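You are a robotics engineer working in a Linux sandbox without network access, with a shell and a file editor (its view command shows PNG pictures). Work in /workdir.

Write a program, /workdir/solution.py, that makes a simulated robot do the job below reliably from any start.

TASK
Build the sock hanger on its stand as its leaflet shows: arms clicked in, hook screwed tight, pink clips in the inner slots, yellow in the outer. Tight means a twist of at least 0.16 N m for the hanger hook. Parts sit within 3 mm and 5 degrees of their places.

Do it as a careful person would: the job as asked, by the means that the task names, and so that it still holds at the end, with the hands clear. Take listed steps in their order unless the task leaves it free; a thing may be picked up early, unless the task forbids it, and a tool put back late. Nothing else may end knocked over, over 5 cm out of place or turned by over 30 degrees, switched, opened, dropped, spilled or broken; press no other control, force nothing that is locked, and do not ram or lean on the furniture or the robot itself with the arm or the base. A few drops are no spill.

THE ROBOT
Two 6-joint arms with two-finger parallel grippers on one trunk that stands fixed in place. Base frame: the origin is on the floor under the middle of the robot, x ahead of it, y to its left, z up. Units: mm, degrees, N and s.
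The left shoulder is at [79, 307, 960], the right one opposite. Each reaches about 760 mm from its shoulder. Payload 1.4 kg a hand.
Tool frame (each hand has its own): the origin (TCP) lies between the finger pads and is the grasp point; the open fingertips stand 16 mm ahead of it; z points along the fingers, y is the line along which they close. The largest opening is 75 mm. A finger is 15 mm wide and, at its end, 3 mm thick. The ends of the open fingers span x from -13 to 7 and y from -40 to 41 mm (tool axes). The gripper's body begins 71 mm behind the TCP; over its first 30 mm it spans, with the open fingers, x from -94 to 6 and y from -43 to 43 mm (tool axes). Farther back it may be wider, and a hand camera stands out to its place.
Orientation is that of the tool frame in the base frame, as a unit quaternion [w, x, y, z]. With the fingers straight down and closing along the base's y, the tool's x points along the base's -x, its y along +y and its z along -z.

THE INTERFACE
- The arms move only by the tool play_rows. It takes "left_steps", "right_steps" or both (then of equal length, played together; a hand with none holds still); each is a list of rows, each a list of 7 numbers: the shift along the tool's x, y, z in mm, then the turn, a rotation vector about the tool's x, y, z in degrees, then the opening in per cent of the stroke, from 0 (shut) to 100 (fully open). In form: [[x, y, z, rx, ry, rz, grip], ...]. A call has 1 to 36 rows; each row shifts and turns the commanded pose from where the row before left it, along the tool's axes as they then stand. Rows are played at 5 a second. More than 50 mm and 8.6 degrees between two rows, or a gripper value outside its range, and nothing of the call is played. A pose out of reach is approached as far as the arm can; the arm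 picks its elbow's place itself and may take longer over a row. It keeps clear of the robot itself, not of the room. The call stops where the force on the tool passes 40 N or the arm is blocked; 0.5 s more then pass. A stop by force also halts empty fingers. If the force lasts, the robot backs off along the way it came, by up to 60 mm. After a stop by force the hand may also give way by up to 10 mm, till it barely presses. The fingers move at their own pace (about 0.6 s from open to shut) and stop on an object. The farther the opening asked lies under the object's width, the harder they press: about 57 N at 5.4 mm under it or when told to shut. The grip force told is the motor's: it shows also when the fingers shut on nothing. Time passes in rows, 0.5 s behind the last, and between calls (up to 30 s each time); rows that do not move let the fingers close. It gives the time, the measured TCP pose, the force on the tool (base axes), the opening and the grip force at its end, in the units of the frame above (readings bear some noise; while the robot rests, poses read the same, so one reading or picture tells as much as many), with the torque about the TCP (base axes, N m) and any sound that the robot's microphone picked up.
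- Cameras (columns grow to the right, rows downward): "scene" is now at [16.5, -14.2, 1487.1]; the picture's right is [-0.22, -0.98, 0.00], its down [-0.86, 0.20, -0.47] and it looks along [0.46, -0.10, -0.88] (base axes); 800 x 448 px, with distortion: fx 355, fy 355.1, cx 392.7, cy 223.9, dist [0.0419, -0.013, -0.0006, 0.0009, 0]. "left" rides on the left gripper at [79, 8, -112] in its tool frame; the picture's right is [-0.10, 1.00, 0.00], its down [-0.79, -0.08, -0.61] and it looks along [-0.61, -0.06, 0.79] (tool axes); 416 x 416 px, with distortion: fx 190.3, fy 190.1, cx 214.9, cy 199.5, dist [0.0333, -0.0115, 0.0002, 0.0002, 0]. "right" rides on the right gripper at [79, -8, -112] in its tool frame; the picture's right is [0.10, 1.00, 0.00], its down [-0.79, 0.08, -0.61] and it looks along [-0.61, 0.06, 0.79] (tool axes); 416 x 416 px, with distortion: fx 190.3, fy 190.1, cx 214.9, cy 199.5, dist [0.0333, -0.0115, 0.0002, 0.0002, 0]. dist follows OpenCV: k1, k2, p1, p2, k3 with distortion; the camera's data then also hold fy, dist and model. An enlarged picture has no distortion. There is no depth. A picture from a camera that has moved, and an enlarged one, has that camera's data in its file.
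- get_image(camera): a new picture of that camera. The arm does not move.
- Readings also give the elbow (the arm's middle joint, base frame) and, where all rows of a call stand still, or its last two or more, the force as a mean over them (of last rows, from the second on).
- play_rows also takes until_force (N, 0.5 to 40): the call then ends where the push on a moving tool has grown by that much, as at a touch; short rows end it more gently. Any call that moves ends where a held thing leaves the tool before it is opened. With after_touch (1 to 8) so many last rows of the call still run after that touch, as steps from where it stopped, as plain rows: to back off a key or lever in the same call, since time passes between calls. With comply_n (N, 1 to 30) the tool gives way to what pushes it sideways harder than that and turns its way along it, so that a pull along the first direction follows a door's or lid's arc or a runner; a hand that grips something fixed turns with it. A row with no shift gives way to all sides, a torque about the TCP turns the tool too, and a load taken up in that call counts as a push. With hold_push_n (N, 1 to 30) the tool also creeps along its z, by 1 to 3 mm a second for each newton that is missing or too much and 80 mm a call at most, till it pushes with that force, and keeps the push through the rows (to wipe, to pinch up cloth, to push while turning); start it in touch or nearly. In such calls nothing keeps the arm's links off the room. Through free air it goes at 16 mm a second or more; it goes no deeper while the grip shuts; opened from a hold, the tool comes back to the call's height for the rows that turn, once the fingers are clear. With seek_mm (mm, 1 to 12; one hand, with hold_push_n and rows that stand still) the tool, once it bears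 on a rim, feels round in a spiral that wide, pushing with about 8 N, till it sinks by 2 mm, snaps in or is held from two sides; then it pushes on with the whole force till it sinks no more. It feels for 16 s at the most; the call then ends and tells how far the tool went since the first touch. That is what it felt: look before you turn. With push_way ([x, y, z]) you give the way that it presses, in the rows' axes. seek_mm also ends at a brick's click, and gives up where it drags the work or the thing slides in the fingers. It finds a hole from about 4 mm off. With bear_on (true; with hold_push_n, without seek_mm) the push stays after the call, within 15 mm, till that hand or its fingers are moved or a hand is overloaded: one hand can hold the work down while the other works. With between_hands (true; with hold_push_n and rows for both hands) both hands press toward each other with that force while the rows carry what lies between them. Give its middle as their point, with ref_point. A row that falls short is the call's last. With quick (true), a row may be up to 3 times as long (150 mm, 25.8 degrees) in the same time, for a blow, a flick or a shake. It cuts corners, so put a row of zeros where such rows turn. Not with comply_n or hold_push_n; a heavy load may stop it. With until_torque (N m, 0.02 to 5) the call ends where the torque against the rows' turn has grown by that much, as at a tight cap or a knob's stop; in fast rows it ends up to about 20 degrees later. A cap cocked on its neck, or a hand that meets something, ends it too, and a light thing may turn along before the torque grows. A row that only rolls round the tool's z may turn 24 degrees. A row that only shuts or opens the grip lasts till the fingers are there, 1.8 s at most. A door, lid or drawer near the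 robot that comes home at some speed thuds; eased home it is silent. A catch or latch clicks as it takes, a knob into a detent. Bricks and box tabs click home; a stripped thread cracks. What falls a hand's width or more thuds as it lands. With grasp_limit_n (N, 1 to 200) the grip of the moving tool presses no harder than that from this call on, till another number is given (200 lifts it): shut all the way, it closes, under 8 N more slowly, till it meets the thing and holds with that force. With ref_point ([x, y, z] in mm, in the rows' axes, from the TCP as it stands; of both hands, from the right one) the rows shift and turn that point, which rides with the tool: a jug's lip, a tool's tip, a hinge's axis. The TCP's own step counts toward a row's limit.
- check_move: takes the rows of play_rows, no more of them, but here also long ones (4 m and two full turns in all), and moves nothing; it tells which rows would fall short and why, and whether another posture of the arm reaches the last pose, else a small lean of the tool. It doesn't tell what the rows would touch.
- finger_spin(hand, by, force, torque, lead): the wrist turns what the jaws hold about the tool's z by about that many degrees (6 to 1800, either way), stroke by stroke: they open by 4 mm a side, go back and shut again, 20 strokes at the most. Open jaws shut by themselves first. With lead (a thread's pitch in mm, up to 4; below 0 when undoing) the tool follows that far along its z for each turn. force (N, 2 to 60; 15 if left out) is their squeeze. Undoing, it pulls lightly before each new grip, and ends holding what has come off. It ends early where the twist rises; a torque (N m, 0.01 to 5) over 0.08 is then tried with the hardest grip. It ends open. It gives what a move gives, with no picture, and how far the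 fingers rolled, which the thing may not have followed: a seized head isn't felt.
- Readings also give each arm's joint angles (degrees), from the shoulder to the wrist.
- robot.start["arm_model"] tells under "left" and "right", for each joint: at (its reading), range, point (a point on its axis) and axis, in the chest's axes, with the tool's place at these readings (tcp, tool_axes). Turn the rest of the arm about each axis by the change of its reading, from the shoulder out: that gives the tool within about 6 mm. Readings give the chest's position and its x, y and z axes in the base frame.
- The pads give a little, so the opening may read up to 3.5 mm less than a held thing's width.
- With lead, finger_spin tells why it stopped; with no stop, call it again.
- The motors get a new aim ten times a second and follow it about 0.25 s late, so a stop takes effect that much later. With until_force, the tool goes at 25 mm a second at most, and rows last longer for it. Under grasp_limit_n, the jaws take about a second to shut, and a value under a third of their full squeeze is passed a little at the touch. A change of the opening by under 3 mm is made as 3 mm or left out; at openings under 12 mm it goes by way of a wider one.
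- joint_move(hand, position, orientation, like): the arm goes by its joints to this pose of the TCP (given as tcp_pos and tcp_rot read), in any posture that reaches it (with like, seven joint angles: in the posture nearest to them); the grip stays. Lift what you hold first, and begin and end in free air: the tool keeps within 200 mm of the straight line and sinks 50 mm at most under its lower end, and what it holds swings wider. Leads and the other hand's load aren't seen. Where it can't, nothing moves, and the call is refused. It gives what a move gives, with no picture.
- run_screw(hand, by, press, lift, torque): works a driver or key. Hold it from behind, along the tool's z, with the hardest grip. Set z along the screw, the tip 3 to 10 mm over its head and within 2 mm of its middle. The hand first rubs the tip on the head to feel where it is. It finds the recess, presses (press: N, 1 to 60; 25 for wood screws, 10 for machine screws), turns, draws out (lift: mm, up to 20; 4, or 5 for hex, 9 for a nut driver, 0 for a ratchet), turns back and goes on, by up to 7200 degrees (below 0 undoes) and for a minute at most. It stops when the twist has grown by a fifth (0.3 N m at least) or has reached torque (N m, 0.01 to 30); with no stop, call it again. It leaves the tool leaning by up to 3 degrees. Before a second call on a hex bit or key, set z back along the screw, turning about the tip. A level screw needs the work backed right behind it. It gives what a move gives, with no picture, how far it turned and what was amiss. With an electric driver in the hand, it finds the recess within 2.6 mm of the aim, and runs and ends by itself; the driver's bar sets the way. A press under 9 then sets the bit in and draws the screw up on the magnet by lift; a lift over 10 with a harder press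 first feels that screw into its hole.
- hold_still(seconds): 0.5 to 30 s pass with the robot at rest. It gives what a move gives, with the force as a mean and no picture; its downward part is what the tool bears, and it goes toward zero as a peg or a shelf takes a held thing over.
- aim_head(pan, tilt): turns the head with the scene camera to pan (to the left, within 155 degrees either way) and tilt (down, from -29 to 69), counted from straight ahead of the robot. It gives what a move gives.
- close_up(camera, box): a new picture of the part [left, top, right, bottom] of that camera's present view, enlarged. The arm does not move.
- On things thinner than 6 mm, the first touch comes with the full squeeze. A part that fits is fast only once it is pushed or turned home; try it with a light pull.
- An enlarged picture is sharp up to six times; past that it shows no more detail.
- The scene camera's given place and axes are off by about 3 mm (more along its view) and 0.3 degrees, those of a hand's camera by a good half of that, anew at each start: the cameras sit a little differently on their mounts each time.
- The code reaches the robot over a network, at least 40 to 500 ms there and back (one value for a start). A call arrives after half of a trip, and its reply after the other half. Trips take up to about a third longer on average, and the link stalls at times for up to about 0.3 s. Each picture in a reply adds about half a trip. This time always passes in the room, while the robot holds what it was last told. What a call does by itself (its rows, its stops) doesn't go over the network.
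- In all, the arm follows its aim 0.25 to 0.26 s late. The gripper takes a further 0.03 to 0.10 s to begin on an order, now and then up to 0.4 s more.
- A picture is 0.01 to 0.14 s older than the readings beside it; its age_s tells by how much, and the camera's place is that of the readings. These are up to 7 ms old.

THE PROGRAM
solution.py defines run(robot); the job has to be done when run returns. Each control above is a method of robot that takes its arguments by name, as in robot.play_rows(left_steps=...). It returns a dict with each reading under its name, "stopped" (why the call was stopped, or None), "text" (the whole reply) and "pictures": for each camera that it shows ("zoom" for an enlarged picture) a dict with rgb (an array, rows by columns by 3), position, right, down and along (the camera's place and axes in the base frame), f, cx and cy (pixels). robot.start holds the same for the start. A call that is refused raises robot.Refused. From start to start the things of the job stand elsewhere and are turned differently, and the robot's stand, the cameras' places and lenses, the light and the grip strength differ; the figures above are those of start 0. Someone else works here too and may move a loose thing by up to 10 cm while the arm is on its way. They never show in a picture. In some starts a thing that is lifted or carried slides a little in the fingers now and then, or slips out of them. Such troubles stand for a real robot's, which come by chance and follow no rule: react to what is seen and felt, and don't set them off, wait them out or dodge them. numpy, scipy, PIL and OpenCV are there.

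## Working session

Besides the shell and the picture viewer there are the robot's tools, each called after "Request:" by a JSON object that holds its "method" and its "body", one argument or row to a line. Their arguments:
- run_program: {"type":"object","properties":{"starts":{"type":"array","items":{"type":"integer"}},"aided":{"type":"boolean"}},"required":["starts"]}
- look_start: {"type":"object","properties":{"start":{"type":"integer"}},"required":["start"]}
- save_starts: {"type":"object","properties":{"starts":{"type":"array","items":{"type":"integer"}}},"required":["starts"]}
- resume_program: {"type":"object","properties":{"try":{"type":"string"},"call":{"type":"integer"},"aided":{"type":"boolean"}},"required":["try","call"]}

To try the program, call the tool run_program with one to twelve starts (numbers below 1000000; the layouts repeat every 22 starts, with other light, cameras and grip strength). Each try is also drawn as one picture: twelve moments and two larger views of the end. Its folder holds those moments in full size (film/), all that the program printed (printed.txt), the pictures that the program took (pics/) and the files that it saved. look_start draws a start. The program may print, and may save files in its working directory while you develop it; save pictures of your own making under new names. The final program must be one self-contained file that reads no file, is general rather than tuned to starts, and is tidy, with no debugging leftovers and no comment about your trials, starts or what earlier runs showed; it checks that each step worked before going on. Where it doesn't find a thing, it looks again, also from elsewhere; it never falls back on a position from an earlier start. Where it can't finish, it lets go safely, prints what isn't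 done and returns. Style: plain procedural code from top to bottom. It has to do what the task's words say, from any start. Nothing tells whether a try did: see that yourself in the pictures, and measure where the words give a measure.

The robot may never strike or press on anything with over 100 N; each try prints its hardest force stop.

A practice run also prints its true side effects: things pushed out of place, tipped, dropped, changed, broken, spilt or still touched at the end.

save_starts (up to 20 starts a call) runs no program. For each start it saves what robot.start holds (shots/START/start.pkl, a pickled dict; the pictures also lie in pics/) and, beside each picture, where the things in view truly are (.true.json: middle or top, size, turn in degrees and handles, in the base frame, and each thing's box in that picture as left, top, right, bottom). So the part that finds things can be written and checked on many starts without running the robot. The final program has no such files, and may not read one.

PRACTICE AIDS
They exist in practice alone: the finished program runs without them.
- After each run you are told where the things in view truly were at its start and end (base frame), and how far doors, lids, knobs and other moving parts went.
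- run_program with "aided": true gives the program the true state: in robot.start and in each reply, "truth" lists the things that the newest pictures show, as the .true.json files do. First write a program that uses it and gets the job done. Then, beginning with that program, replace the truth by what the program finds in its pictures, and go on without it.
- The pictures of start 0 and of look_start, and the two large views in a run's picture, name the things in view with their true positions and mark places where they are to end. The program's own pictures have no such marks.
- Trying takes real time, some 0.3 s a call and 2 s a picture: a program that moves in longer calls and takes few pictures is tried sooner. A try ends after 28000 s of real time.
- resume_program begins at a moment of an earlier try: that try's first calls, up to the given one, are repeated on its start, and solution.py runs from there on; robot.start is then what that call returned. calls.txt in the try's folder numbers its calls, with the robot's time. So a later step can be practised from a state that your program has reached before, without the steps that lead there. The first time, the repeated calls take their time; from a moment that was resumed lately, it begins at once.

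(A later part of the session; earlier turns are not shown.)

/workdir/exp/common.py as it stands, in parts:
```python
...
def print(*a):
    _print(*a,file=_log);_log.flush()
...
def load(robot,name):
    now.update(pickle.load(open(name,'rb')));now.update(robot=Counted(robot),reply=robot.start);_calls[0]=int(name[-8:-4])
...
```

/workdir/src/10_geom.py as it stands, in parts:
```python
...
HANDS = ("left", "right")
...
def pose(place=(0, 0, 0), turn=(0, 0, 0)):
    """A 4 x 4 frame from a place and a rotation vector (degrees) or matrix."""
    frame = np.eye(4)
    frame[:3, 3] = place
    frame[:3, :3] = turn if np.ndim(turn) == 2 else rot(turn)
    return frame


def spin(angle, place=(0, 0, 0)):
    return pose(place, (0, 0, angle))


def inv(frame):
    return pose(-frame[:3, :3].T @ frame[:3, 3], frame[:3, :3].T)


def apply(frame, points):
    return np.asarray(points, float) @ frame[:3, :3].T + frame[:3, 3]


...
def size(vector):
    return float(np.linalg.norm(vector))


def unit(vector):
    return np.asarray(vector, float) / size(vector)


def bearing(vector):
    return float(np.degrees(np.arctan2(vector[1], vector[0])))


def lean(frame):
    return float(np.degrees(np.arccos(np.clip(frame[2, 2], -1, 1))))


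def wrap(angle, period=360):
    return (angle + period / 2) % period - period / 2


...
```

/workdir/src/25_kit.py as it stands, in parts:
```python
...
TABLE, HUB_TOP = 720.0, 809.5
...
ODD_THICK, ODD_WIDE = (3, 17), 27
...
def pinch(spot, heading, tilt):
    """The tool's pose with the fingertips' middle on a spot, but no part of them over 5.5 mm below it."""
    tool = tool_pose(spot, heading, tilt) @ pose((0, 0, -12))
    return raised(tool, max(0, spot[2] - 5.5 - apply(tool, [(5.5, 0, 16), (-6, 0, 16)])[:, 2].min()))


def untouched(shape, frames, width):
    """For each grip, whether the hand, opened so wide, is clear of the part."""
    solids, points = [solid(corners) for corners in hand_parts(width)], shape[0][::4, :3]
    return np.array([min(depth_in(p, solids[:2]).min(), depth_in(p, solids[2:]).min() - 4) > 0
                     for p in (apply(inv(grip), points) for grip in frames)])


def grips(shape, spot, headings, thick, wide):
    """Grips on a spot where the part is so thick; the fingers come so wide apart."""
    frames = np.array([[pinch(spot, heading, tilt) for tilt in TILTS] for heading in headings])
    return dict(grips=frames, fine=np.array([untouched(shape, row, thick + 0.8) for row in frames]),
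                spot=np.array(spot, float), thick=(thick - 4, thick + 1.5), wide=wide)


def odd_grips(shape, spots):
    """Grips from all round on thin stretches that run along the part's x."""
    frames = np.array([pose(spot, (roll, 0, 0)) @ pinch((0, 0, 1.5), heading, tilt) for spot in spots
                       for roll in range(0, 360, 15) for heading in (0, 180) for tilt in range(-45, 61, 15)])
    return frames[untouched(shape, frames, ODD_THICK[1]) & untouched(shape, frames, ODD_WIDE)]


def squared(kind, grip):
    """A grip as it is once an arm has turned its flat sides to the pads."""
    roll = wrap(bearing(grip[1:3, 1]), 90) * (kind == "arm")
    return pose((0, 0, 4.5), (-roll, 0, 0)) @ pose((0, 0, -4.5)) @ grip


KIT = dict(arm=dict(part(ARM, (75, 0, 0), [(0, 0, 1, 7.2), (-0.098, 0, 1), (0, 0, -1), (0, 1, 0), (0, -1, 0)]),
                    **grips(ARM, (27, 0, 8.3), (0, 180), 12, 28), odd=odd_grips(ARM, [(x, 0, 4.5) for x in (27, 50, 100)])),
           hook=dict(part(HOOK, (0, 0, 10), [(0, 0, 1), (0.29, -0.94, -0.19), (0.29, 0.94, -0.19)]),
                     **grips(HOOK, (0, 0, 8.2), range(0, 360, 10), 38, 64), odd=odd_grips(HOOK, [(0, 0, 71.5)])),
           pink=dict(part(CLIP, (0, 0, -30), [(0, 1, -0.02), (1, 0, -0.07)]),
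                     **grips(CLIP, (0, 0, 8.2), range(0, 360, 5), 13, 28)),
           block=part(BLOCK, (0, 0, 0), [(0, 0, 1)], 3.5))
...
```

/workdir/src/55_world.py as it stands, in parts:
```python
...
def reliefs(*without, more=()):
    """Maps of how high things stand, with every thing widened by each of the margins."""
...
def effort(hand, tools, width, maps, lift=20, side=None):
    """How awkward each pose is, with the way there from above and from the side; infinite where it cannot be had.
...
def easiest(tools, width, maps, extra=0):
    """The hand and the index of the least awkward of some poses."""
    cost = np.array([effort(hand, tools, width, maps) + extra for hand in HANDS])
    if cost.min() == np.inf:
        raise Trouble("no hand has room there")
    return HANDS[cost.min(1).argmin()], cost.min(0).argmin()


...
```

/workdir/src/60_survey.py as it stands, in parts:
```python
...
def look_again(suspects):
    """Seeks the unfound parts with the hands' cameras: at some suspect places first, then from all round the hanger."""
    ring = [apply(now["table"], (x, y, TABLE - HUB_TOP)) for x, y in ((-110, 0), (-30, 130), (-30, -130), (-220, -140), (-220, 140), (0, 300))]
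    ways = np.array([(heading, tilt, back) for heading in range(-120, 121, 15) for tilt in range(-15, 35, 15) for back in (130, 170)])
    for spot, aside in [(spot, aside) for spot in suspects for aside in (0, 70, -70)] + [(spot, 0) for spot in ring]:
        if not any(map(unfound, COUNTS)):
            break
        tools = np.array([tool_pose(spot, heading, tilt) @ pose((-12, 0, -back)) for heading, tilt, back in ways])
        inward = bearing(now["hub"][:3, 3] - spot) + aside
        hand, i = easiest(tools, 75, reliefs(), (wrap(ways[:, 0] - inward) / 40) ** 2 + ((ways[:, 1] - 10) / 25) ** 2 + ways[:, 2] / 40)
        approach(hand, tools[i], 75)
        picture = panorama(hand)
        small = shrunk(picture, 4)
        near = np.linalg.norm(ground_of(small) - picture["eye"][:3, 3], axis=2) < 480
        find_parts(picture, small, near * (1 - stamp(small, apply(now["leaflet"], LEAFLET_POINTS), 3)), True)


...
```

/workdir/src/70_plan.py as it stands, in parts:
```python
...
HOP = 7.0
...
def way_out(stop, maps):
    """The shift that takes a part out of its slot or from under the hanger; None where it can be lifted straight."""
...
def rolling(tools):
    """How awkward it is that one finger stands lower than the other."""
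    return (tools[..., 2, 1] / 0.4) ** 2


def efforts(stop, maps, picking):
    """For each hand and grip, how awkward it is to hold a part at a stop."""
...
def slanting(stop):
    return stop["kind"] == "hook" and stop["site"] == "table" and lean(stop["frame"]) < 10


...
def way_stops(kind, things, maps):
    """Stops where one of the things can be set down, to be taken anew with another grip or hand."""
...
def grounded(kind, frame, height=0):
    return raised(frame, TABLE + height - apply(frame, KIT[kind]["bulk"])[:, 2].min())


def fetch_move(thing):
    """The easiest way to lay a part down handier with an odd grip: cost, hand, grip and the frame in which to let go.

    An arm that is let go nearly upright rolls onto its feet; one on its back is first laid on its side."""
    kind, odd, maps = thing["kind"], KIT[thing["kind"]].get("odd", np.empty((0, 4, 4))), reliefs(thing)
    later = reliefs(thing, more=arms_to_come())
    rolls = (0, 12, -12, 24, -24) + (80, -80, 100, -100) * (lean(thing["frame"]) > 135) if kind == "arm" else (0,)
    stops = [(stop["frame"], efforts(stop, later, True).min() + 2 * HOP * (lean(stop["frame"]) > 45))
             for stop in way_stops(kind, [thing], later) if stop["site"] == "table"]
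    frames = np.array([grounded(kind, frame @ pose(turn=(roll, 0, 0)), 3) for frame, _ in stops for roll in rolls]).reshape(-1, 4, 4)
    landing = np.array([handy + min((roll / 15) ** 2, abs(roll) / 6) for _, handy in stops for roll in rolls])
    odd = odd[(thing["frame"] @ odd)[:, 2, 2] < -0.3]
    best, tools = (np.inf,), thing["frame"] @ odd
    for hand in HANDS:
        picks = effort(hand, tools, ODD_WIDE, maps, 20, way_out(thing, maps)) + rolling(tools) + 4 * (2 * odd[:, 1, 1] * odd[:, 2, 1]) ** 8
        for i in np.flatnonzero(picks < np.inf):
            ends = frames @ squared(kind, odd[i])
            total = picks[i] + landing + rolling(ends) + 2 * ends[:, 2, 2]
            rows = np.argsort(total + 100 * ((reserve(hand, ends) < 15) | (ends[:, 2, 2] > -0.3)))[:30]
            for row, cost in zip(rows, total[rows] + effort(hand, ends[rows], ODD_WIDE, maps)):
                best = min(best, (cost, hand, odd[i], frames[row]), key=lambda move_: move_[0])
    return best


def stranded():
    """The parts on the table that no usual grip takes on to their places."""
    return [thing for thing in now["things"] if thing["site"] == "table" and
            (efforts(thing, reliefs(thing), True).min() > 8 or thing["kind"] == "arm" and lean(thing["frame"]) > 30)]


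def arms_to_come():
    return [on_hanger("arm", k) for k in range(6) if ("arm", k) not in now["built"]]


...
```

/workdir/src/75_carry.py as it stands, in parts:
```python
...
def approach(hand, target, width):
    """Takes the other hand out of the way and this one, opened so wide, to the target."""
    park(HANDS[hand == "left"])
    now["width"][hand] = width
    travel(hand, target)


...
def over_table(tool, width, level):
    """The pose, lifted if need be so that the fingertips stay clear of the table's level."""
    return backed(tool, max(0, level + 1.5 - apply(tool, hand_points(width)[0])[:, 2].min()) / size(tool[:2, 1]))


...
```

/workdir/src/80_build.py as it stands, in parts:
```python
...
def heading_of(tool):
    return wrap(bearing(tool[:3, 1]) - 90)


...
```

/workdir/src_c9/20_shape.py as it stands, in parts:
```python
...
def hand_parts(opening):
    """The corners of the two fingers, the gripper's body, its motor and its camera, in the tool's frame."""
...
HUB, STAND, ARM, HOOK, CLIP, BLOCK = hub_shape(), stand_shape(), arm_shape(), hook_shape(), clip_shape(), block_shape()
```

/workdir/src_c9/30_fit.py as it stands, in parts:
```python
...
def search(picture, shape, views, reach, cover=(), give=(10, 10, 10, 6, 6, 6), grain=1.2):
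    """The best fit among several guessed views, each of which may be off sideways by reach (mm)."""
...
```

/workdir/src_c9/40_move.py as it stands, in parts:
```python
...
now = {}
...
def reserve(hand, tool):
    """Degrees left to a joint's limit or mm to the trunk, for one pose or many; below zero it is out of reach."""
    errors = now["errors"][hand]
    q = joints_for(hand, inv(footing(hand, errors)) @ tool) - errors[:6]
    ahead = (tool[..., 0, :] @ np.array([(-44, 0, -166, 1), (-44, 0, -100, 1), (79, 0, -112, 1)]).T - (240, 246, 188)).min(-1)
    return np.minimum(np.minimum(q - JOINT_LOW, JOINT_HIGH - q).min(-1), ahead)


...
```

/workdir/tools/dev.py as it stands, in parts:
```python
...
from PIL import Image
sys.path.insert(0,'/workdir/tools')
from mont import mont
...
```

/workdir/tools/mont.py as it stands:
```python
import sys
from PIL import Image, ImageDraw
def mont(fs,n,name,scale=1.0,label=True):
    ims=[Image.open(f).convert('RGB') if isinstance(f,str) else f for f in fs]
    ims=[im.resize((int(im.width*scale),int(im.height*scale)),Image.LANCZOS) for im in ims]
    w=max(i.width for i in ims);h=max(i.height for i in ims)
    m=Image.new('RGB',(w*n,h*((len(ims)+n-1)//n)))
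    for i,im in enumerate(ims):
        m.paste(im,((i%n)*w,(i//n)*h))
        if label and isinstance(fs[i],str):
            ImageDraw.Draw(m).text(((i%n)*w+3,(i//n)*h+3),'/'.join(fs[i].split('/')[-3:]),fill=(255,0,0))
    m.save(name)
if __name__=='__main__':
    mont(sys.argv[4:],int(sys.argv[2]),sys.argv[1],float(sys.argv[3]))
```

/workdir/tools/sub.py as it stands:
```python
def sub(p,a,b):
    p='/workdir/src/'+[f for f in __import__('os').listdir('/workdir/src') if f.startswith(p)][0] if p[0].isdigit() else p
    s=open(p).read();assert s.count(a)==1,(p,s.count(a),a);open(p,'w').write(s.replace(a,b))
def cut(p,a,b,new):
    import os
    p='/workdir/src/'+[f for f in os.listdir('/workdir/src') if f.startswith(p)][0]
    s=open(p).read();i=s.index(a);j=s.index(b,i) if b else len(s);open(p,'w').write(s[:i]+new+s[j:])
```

View /tmp/a.png

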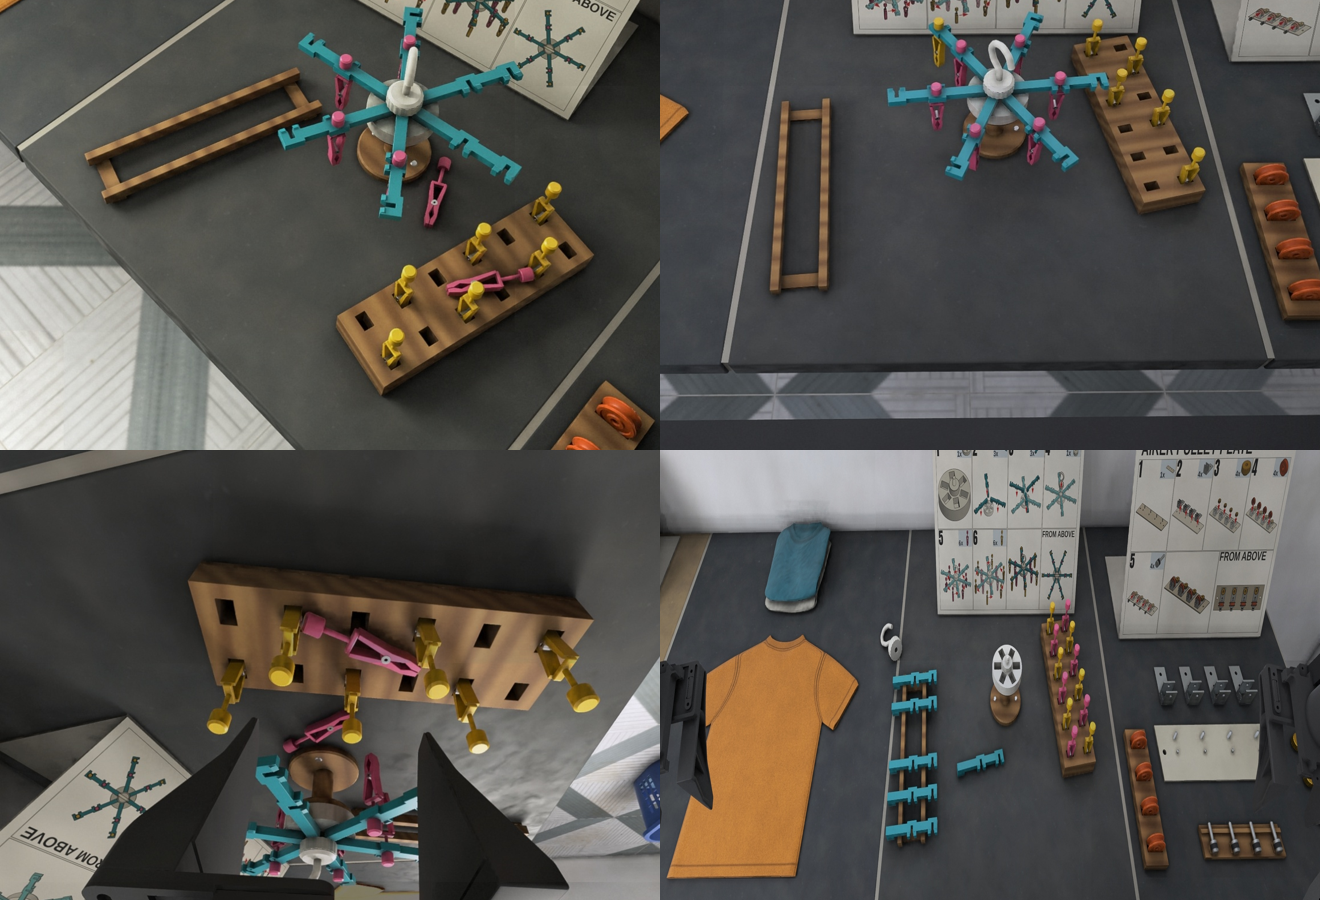

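```bash
cd /workdir && cat > /tmp/e.py <<'E'
import sys;sys.path.insert(0,'/workdir/tools')
from sub import *
cut('25','def odd_grips(shape, spots):','def squared(','''def odd_grips(shape, stretches, step):
    """Grips from all round on thin stretches, each of which runs along its frame's x."""
    frames = np.array([stretch @ pose(turn=(roll, 0, 0)) @ pinch((0, 0, 1.5), heading, tilt) for stretch in stretches
                       for roll in range(0, 360, step) for heading in (0, 180) for tilt in range(-36, 61, 12)])
    return frames[untouched(shape, frames, ODD_THICK[1]) & untouched(shape, frames, ODD_WIDE)]


''')
sub('25','odd=odd_grips(ARM, [(x, 0, 4.5) for x in (27, 50, 100)])),','\n                    odd=odd_grips(ARM, [pose((x, 0, 4.5)) for x in (25, 50, 100)], 15)),')
sub('25','**grips(ARM, (27, 0, 8.3), (0, 180), 12, 28), \n','**grips(ARM, (27, 0, 8.3), (0, 180), 12, 28),\n')
sub('25','odd=odd_grips(HOOK, [(0, 0, 71.5)])),','odd=odd_grips(HOOK, [pose((0, 0, 71.5))], 15)),')
sub('25','**grips(CLIP, (0, 0, 8.2), range(0, 360, 5), 13, 28)),','''**grips(CLIP, (0, 0, 8.2), range(0, 360, 5), 13, 28),
                     odd=odd_grips(CLIP, [pose((0, 0, z), (0, 90, 0)) for z in (-38, -52, -66)], 18)),''')
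cut('70','def fetch_move(thing):','def stranded():','''def leaning(frame, pitch, roll):
    """An arm's frame with its root lifted by pitch over its tip, and rolled."""
    return frame @ pose((136, 0, 0), (0, pitch, 0)) @ pose((-136, 0, 0), (roll, 0, 0))


def fetch_move(thing):
    """The easiest way to lay a part down handier with an odd grip: cost, hand, grip and the frame in which to let go.

    An arm that is let go askew or leaning drops onto its feet; one on its back may first be laid on its side."""
    kind, maps, later, drops = thing["kind"], reliefs(thing), reliefs(thing, more=arms_to_come()), [(0, 0, 0)]
    if kind == "arm":
        drops = [(pitch, roll, (roll / 12) ** 2 + pitch / 8) for pitch in (0, 10) for roll in range(-24, 25, 8)]
        drops += [(pitch, 0, pitch / 8) for pitch in (45, 52, 59)]
        drops += [(0, side * roll, 3 * HOP + abs(roll - 90) / 4) for side in (1, -1) for roll in (88, 96, 104) if lean(thing["frame"]) > 135]
    stops = [(stop["frame"], efforts(stop, later, True).min() + stop["strain"] + 2 * HOP * (kind == "hook" and not slanting(stop)))
             for stop in way_stops(kind, [thing], later) if stop["site"] == "table"]
    frames = np.array([grounded(kind, leaning(frame, *drop[:2]), 1) for frame, _ in stops for drop in drops]).reshape(-1, 4, 4)
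    landing = np.array([handy + drop[2] for _, handy in stops for drop in drops])
    odd = KIT[kind]["odd"][(thing["frame"] @ KIT[kind]["odd"])[:, 2, 2] < -0.3]
    corners = np.vstack([corners[ConvexHull(corners).vertices] for corners in [np.vstack(hand_parts(ODD_WIDE))]])
    best, tools = (np.inf,), np.array([over_table(tool, ODD_WIDE, TABLE) for tool in thing["frame"] @ odd])
    for hand in HANDS:
        picks = effort(hand, tools, ODD_WIDE, maps, 20, way_out(thing, maps)) + rolling(tools) + 4 * (2 * odd[:, 1, 1] * odd[:, 2, 1]) ** 8
        for i in np.argsort(picks):
            if picks[i] + landing.min(initial=np.inf) < best[0]:
                ends = frames @ squared(kind, odd[i])
                lifts = np.maximum(0, TABLE + 6 * (corners[:, 2] < -11) - ends[:, 2, :3] @ corners.T - ends[:, 2, 3:]).max(1)
                ends[:, 2, 3] += lifts
                total = picks[i] + landing + rolling(ends) + 2 * (1 + ends[:, 2, 2]) + (lifts / 6) ** 2
                rows = np.argsort(total + np.maximum(0, 25 - reserve(hand, ends)) ** 2 / 20)[:30]
                for row, cost in zip(rows, total[rows] + effort(hand, ends[rows], ODD_WIDE, maps)):
                    best = min(best, (cost, hand, odd[i], frames[row]), key=lambda move_: move_[0])
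    return best


''')
sub('70','''    corners = np.vstack([corners[ConvexHull(corners).vertices] for corners in [np.vstack(hand_parts(ODD_WIDE))]])
''','''    corners = np.vstack(hand_parts(ODD_WIDE))
''')
sub('60','''        hand, i = easiest(tools, 75, reliefs(), (wrap(ways[:, 0] - inward) / 40) ** 2 + ((ways[:, 1] - 10) / 25) ** 2 + ways[:, 2] / 40)
        approach(hand, tools[i], 75)
''','''        try:
            hand, i = easiest(tools, 75, reliefs(), (wrap(ways[:, 0] - inward) / 40) ** 2 + ((ways[:, 1] - 10) / 25) ** 2 + ways[:, 2] / 40)
        except Trouble:
            continue
        approach(hand, tools[i], 75)
''')
E
python3 /tmp/e.py
cat > tools/fe.py <<'E'
exec(open('/workdir/tools/dev.py').read())
def desc(T):return '%.0f/%.0f/%.0f'%(heading_of(T),np.degrees(np.arctan2(-T[2,0],-T[2,2])),np.degrees(np.arcsin(T[2,1])))
def tell(t):
    t0=time.time();m=fetch_move(t)
    print(t['kind'],t['frame'][:3,3].round(),round(lean(t['frame'])),'usual',efforts(t,reliefs(t),True).min().round(1),*['NONE'] if m[0]==np.inf else (round(m[0],1),m[1],apply(m[2],(0,0,12)).round(),desc(t['frame']@m[2]),'->',m[3][:3,3].round(),m[3][2,:3],desc(m[3]@squared(t['kind'],m[2]))),round(time.time()-t0))
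if __name__=='__main__':
  for a in sys.argv[1:]:
    f=a if a.endswith('pkl') else sorted(glob.glob(f'/workdir/runs/{a}/at*.pkl'))[-1]
    now.clear();now.update(pickle.load(open(f,'rb')));print(f[-26:])
    for t in stranded():tell(t)
E
python3 tools/fe.py 040_start{4,9,13,16,0,6,12}; grep -A8 "^DROP" runs/040_start15/log.txt | tail -9 | cut -c1-160;  tail -30 runs/040_start15/log.txt | grep -v check | cut -c1-150 | tail -12
```

```text
runs/040_start4/at0410.pkl
arm [605. 213. 729.] 90 usual inf 16.7 left [100.  -1.   4.] 38/1/-15 -> [395. 120. 738.] [-0.1  -0.4   0.91] -12/14/-65 1
runs/040_start9/at0387.pkl
arm [424. 135. 729.] 180 usual inf 9.6 left [50. -0.  2.] 10/48/0 -> [380. 178. 844.] [-0.9   0.    0.43] 80/-67/0 2
uns/040_start13/at0476.pkl
arm [517. 202. 729.] 179 usual inf 25.8 left [50.  1.  3.] 64/13/-46 -> [486. 336. 762.] [-0.27  0.39  0.88] 11/46/62 1
arm [401. 166. 730.] 179 usual inf 20.5 left [25.  1.  2.] -117/35/16 -> [259.  18. 844.] [-0.9   0.    0.43] 60/-79/-0 1
uns/040_start16/at0679.pkl
arm [544.  34. 729.] 90 usual inf 17.6 left [100.  -1.   4.] 40/13/-15 -> [ 435. -200.  738.] [-0.1  -0.4   0.91] -12/26/-65 1
runs/040_start0/at0546.pkl
arm [475. 149. 757.] 165 usual 4.1 7.7 left [25. -0.  2.] -47/48/9 -> [366.  31. 836.] [-0.84  0.    0.54] 60/-62/0 1
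runs/040_start6/at0592.pkl
arm [411. -98. 729.] 179 usual inf 20.2 left [50.  2.  4.] -151/23/61 -> [442. 241. 844.] [-0.9   0.    0.43] 110/-66/-25 2
arm [ 593. -196.  731.] 89 usual inf NONE 1
uns/040_start12/at1289.pkl
pink [ 499. -178.  727.] 91 usual inf NONE 11
pink [ 362. -229.  746.] 97 usual inf NONE 11
DROP lift l t 2054.4 [651.96  13.79 838.49]  F [ 5.9 -1.3  0.7] op 11.3  
SETBACK the fingers did not get the yellow part
   way 7 [864, 909, 914, 913, 909, 924, 1010] 1.0
   check ('yellow', 0) 0.4 273 [ 0.74 -2.52  1.36 -0.65  0.26  0.94]
   check ('arm', 0) 0.81 433 [-0.13 -0.29 -0.12 -0.13  0.5  -0.23]
   check ('arm', 4) 0.86 480 [-0.55  0.43 -0.13  0.16  0.24 -0.05]
   check ('arm', 2) 0.87 461 [-0.73 -0.65  0.41 -0.27  0.1   0.17]
   check ('arm', 1) 0.92 383 [-0.5  -0.4  -0.12 -0.33  0.51 -0.67]
   check ('arm', 3) 0.87 486 [-0.87  0.01 -0.22  0.44 -0.38 -0.04]
   leaflet 0.95 760 [88.2   1.52 -4.25  0.   -0.    0.15]
   lying scene block [481 157] 0.45 0.89 [ 569. -250.  719.] [ 0.   -0.01  1.  ]
   lying scene yellow [368 114] 0.5 0.57 [733.  17. 729.] [ 1.    0.   -0.07]
SETBACK no hand has room there
   leaflet 0.95 758 [87.35 -1.06 -1.36  0.   -0.    0.17]
   lying scene block [481 157] 0.45 0.89 [ 569. -250.  719.] [ 0.   -0.01  1.  ]
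   lying scene yellow [368 114] 0.5 0.51 [732.  15. 725.] [ 1.    0.   -0.07]
SETBACK no hand has room there
LEFT ['6 yellow part(s) not in place']
```

```bash
cd /workdir && cat > /tmp/y.py <<'E'
exec(open('/workdir/tools/dev.py').read())
fs=sorted(glob.glob('runs/040_start1[25]/clip*.pkl'));print(len(fs))
d=pickle.load(open(fs[0],'rb'));print(d['truth'][0])
for f in fs:
    d=pickle.load(open(f,'rb'));c=apply(d['frame'],(0,0,-31))
    T=[t for t in d['truth'] if 'clip' in t['name']] if d['truth'] else []
    if not T:continue
    t=min(T,key=lambda t:size(np.array(t['middle'])-c));ty=t['turn'] if 'turn' in t else [v for k,v in t.items() if 'turn' in k][0]
    out=[]
    for g in (2,6):
        fit=search(d['picture'],CLIP,[inv(d['eye'])@d['frame']@spin(a) for a in ((0,) if g<3 else (0,-8,8))],2,d['cover'],(2,2,2,2,2,g));F=d['eye']@fit['view']
        out+=[round(wrap(bearing(F[:3,0])-ty,180),1),round(fit['share'],2)]
    print(f[14:16],f[-7:-4],d['who'][:7].ljust(7),round(size(np.array(t['middle'])-c),1),'tilt',round(np.degrees(np.arccos(abs(unit(c-d['eye'][:3,3])[2])))),'used',round(wrap(bearing(d['frame'][:3,0])-ty,180),1),out)
E
python3 /tmp/y.py | head -70; cat runs/039*/log.txt | grep "check ('[py]" | awk '{print $4}' | sort -n | head -12 | tr '\n' ' '
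```

```text
76
{'name': 'hanger arm', 'centre': [503.0, -50.0, 810.0], 'size': [121.0, 21.0, 21.0], 'yaw': 104.0, 'tilt': 0, 'foot_top_z': [800.0, 821.0]}
0.69 0.71 0.71 0.74 0.75 0.76 0.77 0.77 0.77 0.77 0.77 0.77 Traceback (most recent call last):
  File "/tmp/y.py", line 8, in <module>
    t=min(T,key=lambda t:size(np.array(t['middle'])-c));ty=t['turn'] if 'turn' in t else [v for k,v in t.items() if 'turn' in k][0]
  File "/tmp/y.py", line 8, in <lambda>
    t=min(T,key=lambda t:size(np.array(t['middle'])-c));ty=t['turn'] if 'turn' in t else [v for k,v in t.items() if 'turn' in k][0]
                                       ~^^^^^^^^^^
KeyError: 'middle'
```

```bash
cd /workdir; ls; wc -l src/*; cat src/10_geom* src/20_shape*
```

```text
__pycache__
exp
pics
runs
shots
solution.py
src
src_c8
src_c9
start0
tools
   196 src/10_geom.py
   180 src/20_shape.py
    78 src/25_kit.py
   119 src/30_fit.py
   167 src/40_move.py
    98 src/50_start.py
   140 src/55_world.py
   274 src/60_survey.py
   210 src/70_plan.py
   187 src/75_carry.py
   408 src/80_build.py
  2057 total
import functools
import heapq
import itertools

import cv2
import numpy as np
from scipy.optimize import least_squares
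from scipy.spatial import ConvexHull
from scipy.spatial.transform import Rotation

HANDS = ("left", "right")
SIDE = {"left": 1, "right": -1}
UP = np.array([0.0, 0.0, 1.0])
EYE = np.eye(4)


# ---------------------------------------------------------------- frames

def rot(vector):
    return cv2.Rodrigues(np.radians(np.asarray(vector, float)))[0]


def rotvec(frame):
    return np.degrees(Rotation.from_matrix(frame[:3, :3]).as_rotvec())


def pose(place=(0, 0, 0), turn=(0, 0, 0)):
    """A 4 x 4 frame from a place and a rotation vector (degrees) or matrix."""
    frame = np.eye(4)
    frame[:3, 3] = place
    frame[:3, :3] = turn if np.ndim(turn) == 2 else rot(turn)
    return frame


def spin(angle, place=(0, 0, 0)):
    return pose(place, (0, 0, angle))


def inv(frame):
    return pose(-frame[:3, :3].T @ frame[:3, 3], frame[:3, :3].T)


def apply(frame, points):
    return np.asarray(points, float) @ frame[:3, :3].T + frame[:3, 3]


def nudged(frame, step):
    return frame @ pose(step[:3], step[3:6])


def between(first, second):
    """The step (shift and turn, in the first frame's axes) from one frame to the other."""
    step = inv(first) @ second
    return np.r_[step[:3, 3], rotvec(step)]


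def raised(frame, height):
    return pose((0, 0, height)) @ frame


def backed(tool, distance):
    """A tool's pose drawn up by a distance, in the plane between its fingers."""
    return pose(unit(UP - tool[:3, 1] * tool[2, 1]) * distance) @ tool


def swung(frame, axis, angle):
    """A frame turned clockwise about the upright through a point."""
    return spin(-angle, axis) @ pose(-axis) @ frame


def size(vector):
    return float(np.linalg.norm(vector))


def unit(vector):
    return np.asarray(vector, float) / size(vector)


def bearing(vector):
    return float(np.degrees(np.arctan2(vector[1], vector[0])))


def lean(frame):
    return float(np.degrees(np.arccos(np.clip(frame[2, 2], -1, 1))))


def wrap(angle, period=360):
    return (angle + period / 2) % period - period / 2


def tool_pose(place, heading, tilt):
    """Fingers down, leaning by tilt toward the heading; the camera trails behind them."""
    return pose(place, rot((0, 0, heading)) @ rot((0, -tilt, 0)) @ np.diag([-1.0, 1, -1]))


# ---------------------------------------------------------------- the robot's arms

JOINT_LOW = np.array([-148, -88, 28, -88, 2, -118.0])
JOINT_HIGH = np.array([173, 118, 175, 88, 178, 118.0])
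FLANGE = pose((-44, 0, -166.3), np.diag([-1.0, 1, -1]))


def shoulder(hand):
    return np.array([60, 300 * SIDE[hand], 960.0])


def links(hand, q):
    """The frames of the six joints and of the tool."""
    s = SIDE[hand]
    frames = [spin(-s * q[0], shoulder(hand))]
    for place, turn in (((20, 0, 0), (0, q[1], 0)), ((0, 0, 264), (0, q[2] - 90, 0)),
                        ((245, 0, 60), (0, q[3] - 90, 0)), ((0, 0, -74), (s * (q[4] - 90), 0, 0)),
                        ((0, 0, 0), (0, 0, s * q[5]))):
        frames.append(frames[-1] @ pose(place, turn))
    return frames + [frames[-1] @ FLANGE]


def joints_for(hand, tool, longest=None):
    """The joint angles for one pose or many. Out of reach, the elbow's angle falls below its limit;
    with longest, the wrist is drawn in to that distance from the shoulder instead."""
    s = SIDE[hand]
    wrist = tool @ inv(FLANGE)
    x, y, z = np.moveaxis(wrist[..., :3, 3] - shoulder(hand), -1, 0)
    swing = np.arctan2(y, x)
    ahead = wrist[..., 0, :3] * np.cos(swing)[..., None] + wrist[..., 1, :3] * np.sin(swing)[..., None]
    aside = wrist[..., 1, :3] * np.cos(swing)[..., None] - wrist[..., 0, :3] * np.sin(swing)[..., None]
    pitch = np.arctan2(ahead[..., 2], wrist[..., 2, 2])
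    out, up = np.hypot(x, y) - 20 + 74 * np.sin(pitch), z + 74 * np.cos(pitch)
    upper, fore = 264, np.hypot(245, 60)
    span = np.clip(np.hypot(out, up), 30, longest or upper + fore - 1e-6)
    short = 0 if longest else np.maximum(0, np.hypot(out, up) - span) / 50
    q2 = np.arctan2(out, up) - np.arccos((upper ** 2 + span ** 2 - fore ** 2) / (2 * upper * span))
    q3 = np.arccos((span ** 2 - upper ** 2 - fore ** 2) / (2 * upper * fore)) + np.arctan2(60, 245)
    return np.degrees(np.stack([-s * swing, q2, q3 - short, pitch - q2 - q3 + np.pi,
                                np.pi / 2 - s * np.arcsin(np.clip(aside[..., 2], -1, 1)),
                                s * np.arctan2(aside[..., 0], aside[..., 1])], -1))


def sag(hand, q):
    """How far the arm's own weight bends its joints."""
    frames = links(hand, q)
    masses = [(1.2, apply(frames[1], (0, 0, 140))), (1.0, apply(frames[2], (130, 0, 50))),
              (0.4, apply(frames[3], (0, 0, -50))), (0.8, apply(frames[5], (0, 0, -60)))]
    bends = np.zeros(6)
    for j, axis, softness in ((1, 1, 0.04), (2, 1, 0.06), (3, 1, 0.53), (4, 0, 1.5 * SIDE[hand])):
        arm = sum(mass * (place - frames[j][:3, 3]) for mass, place in masses[j - 1:]) * 0.00981
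        bends[j] = softness * (arm[0] * frames[j][1, axis] - arm[1] * frames[j][0, axis])
    return bends


def read_pose(reply, hand):
    w, x, y, z = reply[hand + "_tcp_rot"]
    return pose(reply[hand + "_tcp_pos"], Rotation.from_quat([x, y, z, w]).as_matrix())


# ---------------------------------------------------------------- cameras

def camera_pose(picture):
    u, _, v = np.linalg.svd(np.array([picture["right"], picture["down"], picture["along"]], float).T)
    return pose(picture["position"], u @ v)


def pixels(picture, points):
    """Where points, given in the camera's frame, show in the picture."""
    points = np.atleast_2d(points)
    x, y = points[:, 0] / points[:, 2], points[:, 1] / points[:, 2]
    if "dist" in picture:
        k1, k2, p1, p2, k3 = picture["dist"]
        r = np.minimum(x * x + y * y, 2.5)
        g = 1 + k1 * r + k2 * r * r + k3 * r ** 3
        x, y = x * g + 2 * p1 * x * y + p2 * (r + 2 * x * x), y * g + p1 * (r + 2 * y * y) + 2 * p2 * x * y
    return np.c_[picture["f"] * x + picture["cx"], picture.get("fy", picture["f"]) * y + picture["cy"]]


def rays(picture, spots):
    """Directions, in the camera's frame, through spots of the picture."""
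    lens = np.array([[picture["f"], 0, picture["cx"]], [0, picture.get("fy", picture["f"]), picture["cy"]], [0, 0, 1.0]])
    flat = cv2.undistortPoints(np.array(spots, float).reshape(-1, 1, 2), lens, np.array(picture.get("dist", [0] * 5), float))
    return np.c_[flat[:, 0], np.ones(len(flat))]


def on_level(picture, spots, height):
    """The places at a height that show at spots of a picture; "eye" is its camera's frame."""
    eye = picture["eye"]
    ways = rays(picture, spots) @ eye[:3, :3].T
    return eye[:3, 3] + ways * ((height - eye[2, 3]) / np.minimum(ways[:, 2:], -0.01))


def spots_of(picture, places):
    """The pixels of a picture, or of its border, at which places of the base frame show."""
    points = apply(inv(picture["eye"]), places).clip((-np.inf, -np.inf, 1), None)
    return np.round(pixels(picture, points)).clip(0, np.array(picture["rgb"].shape[1::-1]) - 1).astype(int)


def shades_at(picture, spots):
    return picture["rgb"][spots[:, 1], spots[:, 0]] + 1.0

# ---------------------------------------------------------------- shapes
# A shape is (edges, solids). A row of edges holds a point, the edge's direction, the normals
# of its two faces and whether these belong to one curved face. A solid is a set of half spaces.

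def solid(points):
    return np.unique(ConvexHull(np.asarray(points, float)).equations.round(5), axis=0)


def column(outline, bottom, top):
    return [(x, y, z) for x, y in outline for z in (bottom, top)]


def circle(radius, count=48):
    angle = np.arange(count) * 2 * np.pi / count
    return np.c_[radius * np.cos(angle), radius * np.sin(angle)]


def oblong(x0, x1, y0, y1):
    return [(x0, y0), (x1, y0), (x1, y1), (x0, y1)]


def edge(start, end, first, second, curved=False):
    start, end = np.array(start, float), np.array(end, float)
    count = max(1, round(size(end - start) / 1.2))
    return [[*(start + (end - start) * (i + 0.5) / count), *unit(end - start), *first, *second, curved]
            for i in range(count)]


def prism(outline, bottom, top, lid=True, foot=True, sides=True):
    corners = np.array(outline, float)
    runs = np.roll(corners, -1, 0) - corners
    normals = [unit((run[1], -run[0], 0)) for run in runs]
    rows = []
    for i, (a, b) in enumerate(zip(corners, corners + runs)):
        if lid:
            rows += edge((*a, top), (*b, top), UP, normals[i])
        if foot:
            rows += edge((*a, bottom), (*b, bottom), -UP, normals[i])
        if sides:
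            rows += edge((*a, bottom), (*a, top), normals[i - 1], normals[i], normals[i - 1] @ normals[i] > 0.85)
    return np.array(rows)


def slab(outline, bottom, top, **which):
    return prism(outline, bottom, top, **which), [solid(column(outline, bottom, top))]


def drum(radius, bottom, top, count=48, **which):
    return prism(circle(radius, count), bottom, top, **which), [solid(column(circle(radius, 16), bottom, top))]


def placed(shape, frame):
    edges = shape[0].copy()
    edges[:, :3] = apply(frame, edges[:, :3])
    for k in (3, 6, 9):
        edges[:, k:k + 3] = edges[:, k:k + 3] @ frame[:3, :3].T
    back = inv(frame)
    return edges, [s @ back for s in shape[1]]


def joined(*shapes):
    return np.vstack([s[0] for s in shapes]), [part for s in shapes for part in s[1]]


def hub_shape():
    """Origin: the middle of the hub's top face; the pockets lie at multiples of 60 degrees."""
    mouth = prism(oblong(14.8, 33.3, -6.35, 6.35), -1, 0, foot=False, sides=False)
    mouth[:, 9:12] = UP
    return joined(drum(38, -17.7, 0, 96), drum(12, 0, 9.7, foot=False), drum(3, 9.7, 20.5, 24, foot=False, lid=False),
                  *[placed((mouth, []), spin(60 * k)) for k in range(6)])


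def stand_shape():
    return joined(drum(42, -89.3, -81.4, 96), drum(32.5, -26.6, -17.7, 64, lid=False),
                  drum(12, -81.4, -26.6, lid=False, foot=False))


def arm_shape():
    """Origin: on the hub's axis, level with the bar's underside; x runs outward."""
    def slot(x):
        return [(x - 11, -6), (x - 11, -12), (x - 5.5, -12), (x - 2.55, -7), (x - 2.55, 2.55), (x + 2.55, 2.55),
                (x + 2.55, -7), (x + 5.5, -12), (x + 11, -12)]
    outline = ([(15, -6)] + slot(76) + [(87, -6)] + slot(125)
               + [(136, 9), (114, 9), (114, 6), (87, 6), (87, 9), (65, 9), (65, 6), (15, 6)])
    peg, point = oblong(15, 33, -6, 6), oblong(16.5, 31.5, -4.5, 4.5)
    edges = np.vstack([prism(outline, 0, 9), prism(peg, -8.7, 0, lid=False, foot=False),
                       prism(point, -10.3, 0, lid=False, sides=False)])
    solids = [solid(column(oblong(15, 73.4, -6, 6), 0, 9)), solid(column(oblong(78.6, 122.4, -6, 6), 0, 9)),
              solid(column(peg, -8.7, 0) + column(point, -10.3, 0))]
    for x in (76, 125):
        solids.append(solid(column(oblong(x - 11, x + 11, 2.55, 9), 0, 9)))
        solids += [solid(column([(x + s * 11, -12), (x + s * 5.5, -12), (x + s * 2.55, -7), (x + s * 2.55, 9),
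                                 (x + s * 11, 9)], 0, 9)) for s in (1, -1)]
    return edges, solids


def bevel(radius, bottom, top):
    """The upper rim of a chamfer."""
    rim = prism(circle(radius, 32), bottom, top, foot=False, sides=False)
    rim[:, 9:12] = (rim[:, 9:12] + UP) / np.sqrt(2)
    return rim, [solid(column(circle(radius, 16), bottom, top))]


def hook_shape():
    """Origin: the middle of the collar's underside; the open side of the loop faces x."""
    bore = prism(circle(5.5, 32), 0, 1, lid=False, sides=False)
    bore[:, 9:12] = -UP
    parts = [drum(18.95, 0, 12.5), bevel(15.45, 12.5, 15.9), (bore, [])]
    for a, b in zip(WIRE, WIRE[1:]):
        way = unit(b - a)
        parts.append(placed(drum(4, 0, size(b - a), 16, lid=False, foot=False),
                            pose(a, np.c_[np.cross((0, 1, 0), way), (0, 1, 0), way])))
    return joined(*parts)


def clip_shape():
    """Origin: the middle of the head's underside; x runs along the crossbar."""
    outline = [(1.7, -47.4), (0.3, -53), (0.3, -74), (3.85, -74), (6.2, -62.5), (5.75, -49.4), (8.85, -23.4), (6.1, -23.4)]
    edges = prism(outline, -4.85, 4.85)
    solids = [solid(column(part, -4.85, 4.85)) for part in ([outline[0]] + outline[5:], outline[:6])]
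    leg = placed((edges[(edges[:, 0] > 1.69) | (edges[:, 1] < -73.9)], solids), pose(turn=(90, 0, 0)))
    return joined(drum(6.5, 0, 10.7, 32), bevel(5, 10.7, 12.25), drum(1.8, -19.6, 0, 16, lid=False, foot=False),
                  slab(oblong(-8.6, 8.6, -2.5, 2.5), -23.9, -19.6), leg, placed(leg, spin(180)))


def block_shape():
    """Origin: the middle of the underside; the holes stand in two rows along y."""
    mouth = prism(oblong(-8.65, 8.65, -5.8, 5.8), 29, 30, foot=False, sides=False)
    mouth[:, 9:12] = UP
    return joined(slab(oblong(-40, 40, -130, 130), 0, 30), *[placed((mouth, []), pose((*hole[:2, 3], 0))) for hole in HOLES])


def depth_in(points, solids):
    """How far each point is outside of the solids; inside it is below zero."""
    return np.min([(points @ planes[:, :3].T + planes[:, 3]).max(1) for planes in solids], axis=0)


def cloud(shape, gap):
    """Points spread through a shape's bulk."""
    corners = shape[0][:, :3]
    grid = np.stack(np.meshgrid(*[np.linspace(a + 0.2, b - 0.2, int((b - a) / gap) + 2)
                                  for a, b in zip(corners.min(0), corners.max(0))]), -1).reshape(-1, 3)
    return grid[depth_in(grid, shape[1]) < 0]


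def hand_parts(opening):
    """The corners of the two fingers, the gripper's body, its motor and its camera, in the tool's frame."""
    outline = [(5.5, 16, 2.8), (-6, 16, 2.8), (6, -11, 8), (-30, -11, 8), (8, -62, 26), (-90, -62, 26), (-75, -45, 18)]
    fingers = [[(x, s * (opening / 2 + y), z) for x, z, thick in outline for y in (0, thick)] for s in (1, -1)]
    return fingers + [column(oblong(-94, 8, -45, 45), -100, -62), column(circle(36, 12) - (44, 0), -200, -100),
                      apply(pose((79, 0, -112), (0, -37.7, 0)), column(oblong(-15, 15, -23, 23), -28, 2)),
                      column(oblong(-8, 79, -12, 12), -140, -130)]


def skin(corners, gap):
    """Points spread over the faces of a convex body."""
    corners, points = np.array(corners, float), []
    for a, b, c in corners[ConvexHull(corners).simplices]:
        n = int(2 * max(size(b - a), size(c - a), size(c - b)) / gap) + 1
        points += [a + (b - a) * i / n + (c - a) * j / n for i in range(n + 1) for j in range(n + 1 - i)]
    points = np.array(points)
    return np.vstack([corners, points[np.unique(np.round(points / gap), axis=0, return_index=True)[1]]])


def fingertip_shape(opening):
    """The fingertips' outline as the hand's own camera sees it."""
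    line = np.array([(-17.2, 0.06, 3.2), (-5.9, 0.12, 16), (5.1, 0.12, 15.65), (5.1, 2.8, 15.45), (5.1, 7.5, -10.8)])
    lines = [(line + (0, opening / 2, 0)) * (1, s, 1) for s in (1, -1)]
    return np.array([row for line in lines for a, b in zip(line, line[1:]) for row in edge(a, b, UP, -UP)]), []


WIRE = np.array([(0, 0, 16), (0, 0, 26), (-1.9, 0, 31)]
                + [(18 * np.cos(a), 0, 54 + 18 * np.sin(a)) for a in np.radians(np.linspace(223, -3, 11))])
HOLES = [pose((x, y, 80.5)) for x in (-22, 22) for y in range(-110, 111, 44)]
LEAFLET_FACE = pose(turn=(60, 0, 0))
LEAFLET = placed(slab(oblong(-210, 210, 0, 297), -1, 0, foot=False, sides=False), LEAFLET_FACE)
LEAFLET_POINTS = apply(LEAFLET_FACE, np.stack(np.meshgrid(np.arange(-216, 217, 4), np.arange(0, 305, 4), [0]), -1).reshape(-1, 3))
HUB, STAND, ARM, HOOK, CLIP, BLOCK = hub_shape(), stand_shape(), arm_shape(), hook_shape(), clip_shape(), block_shape()
```

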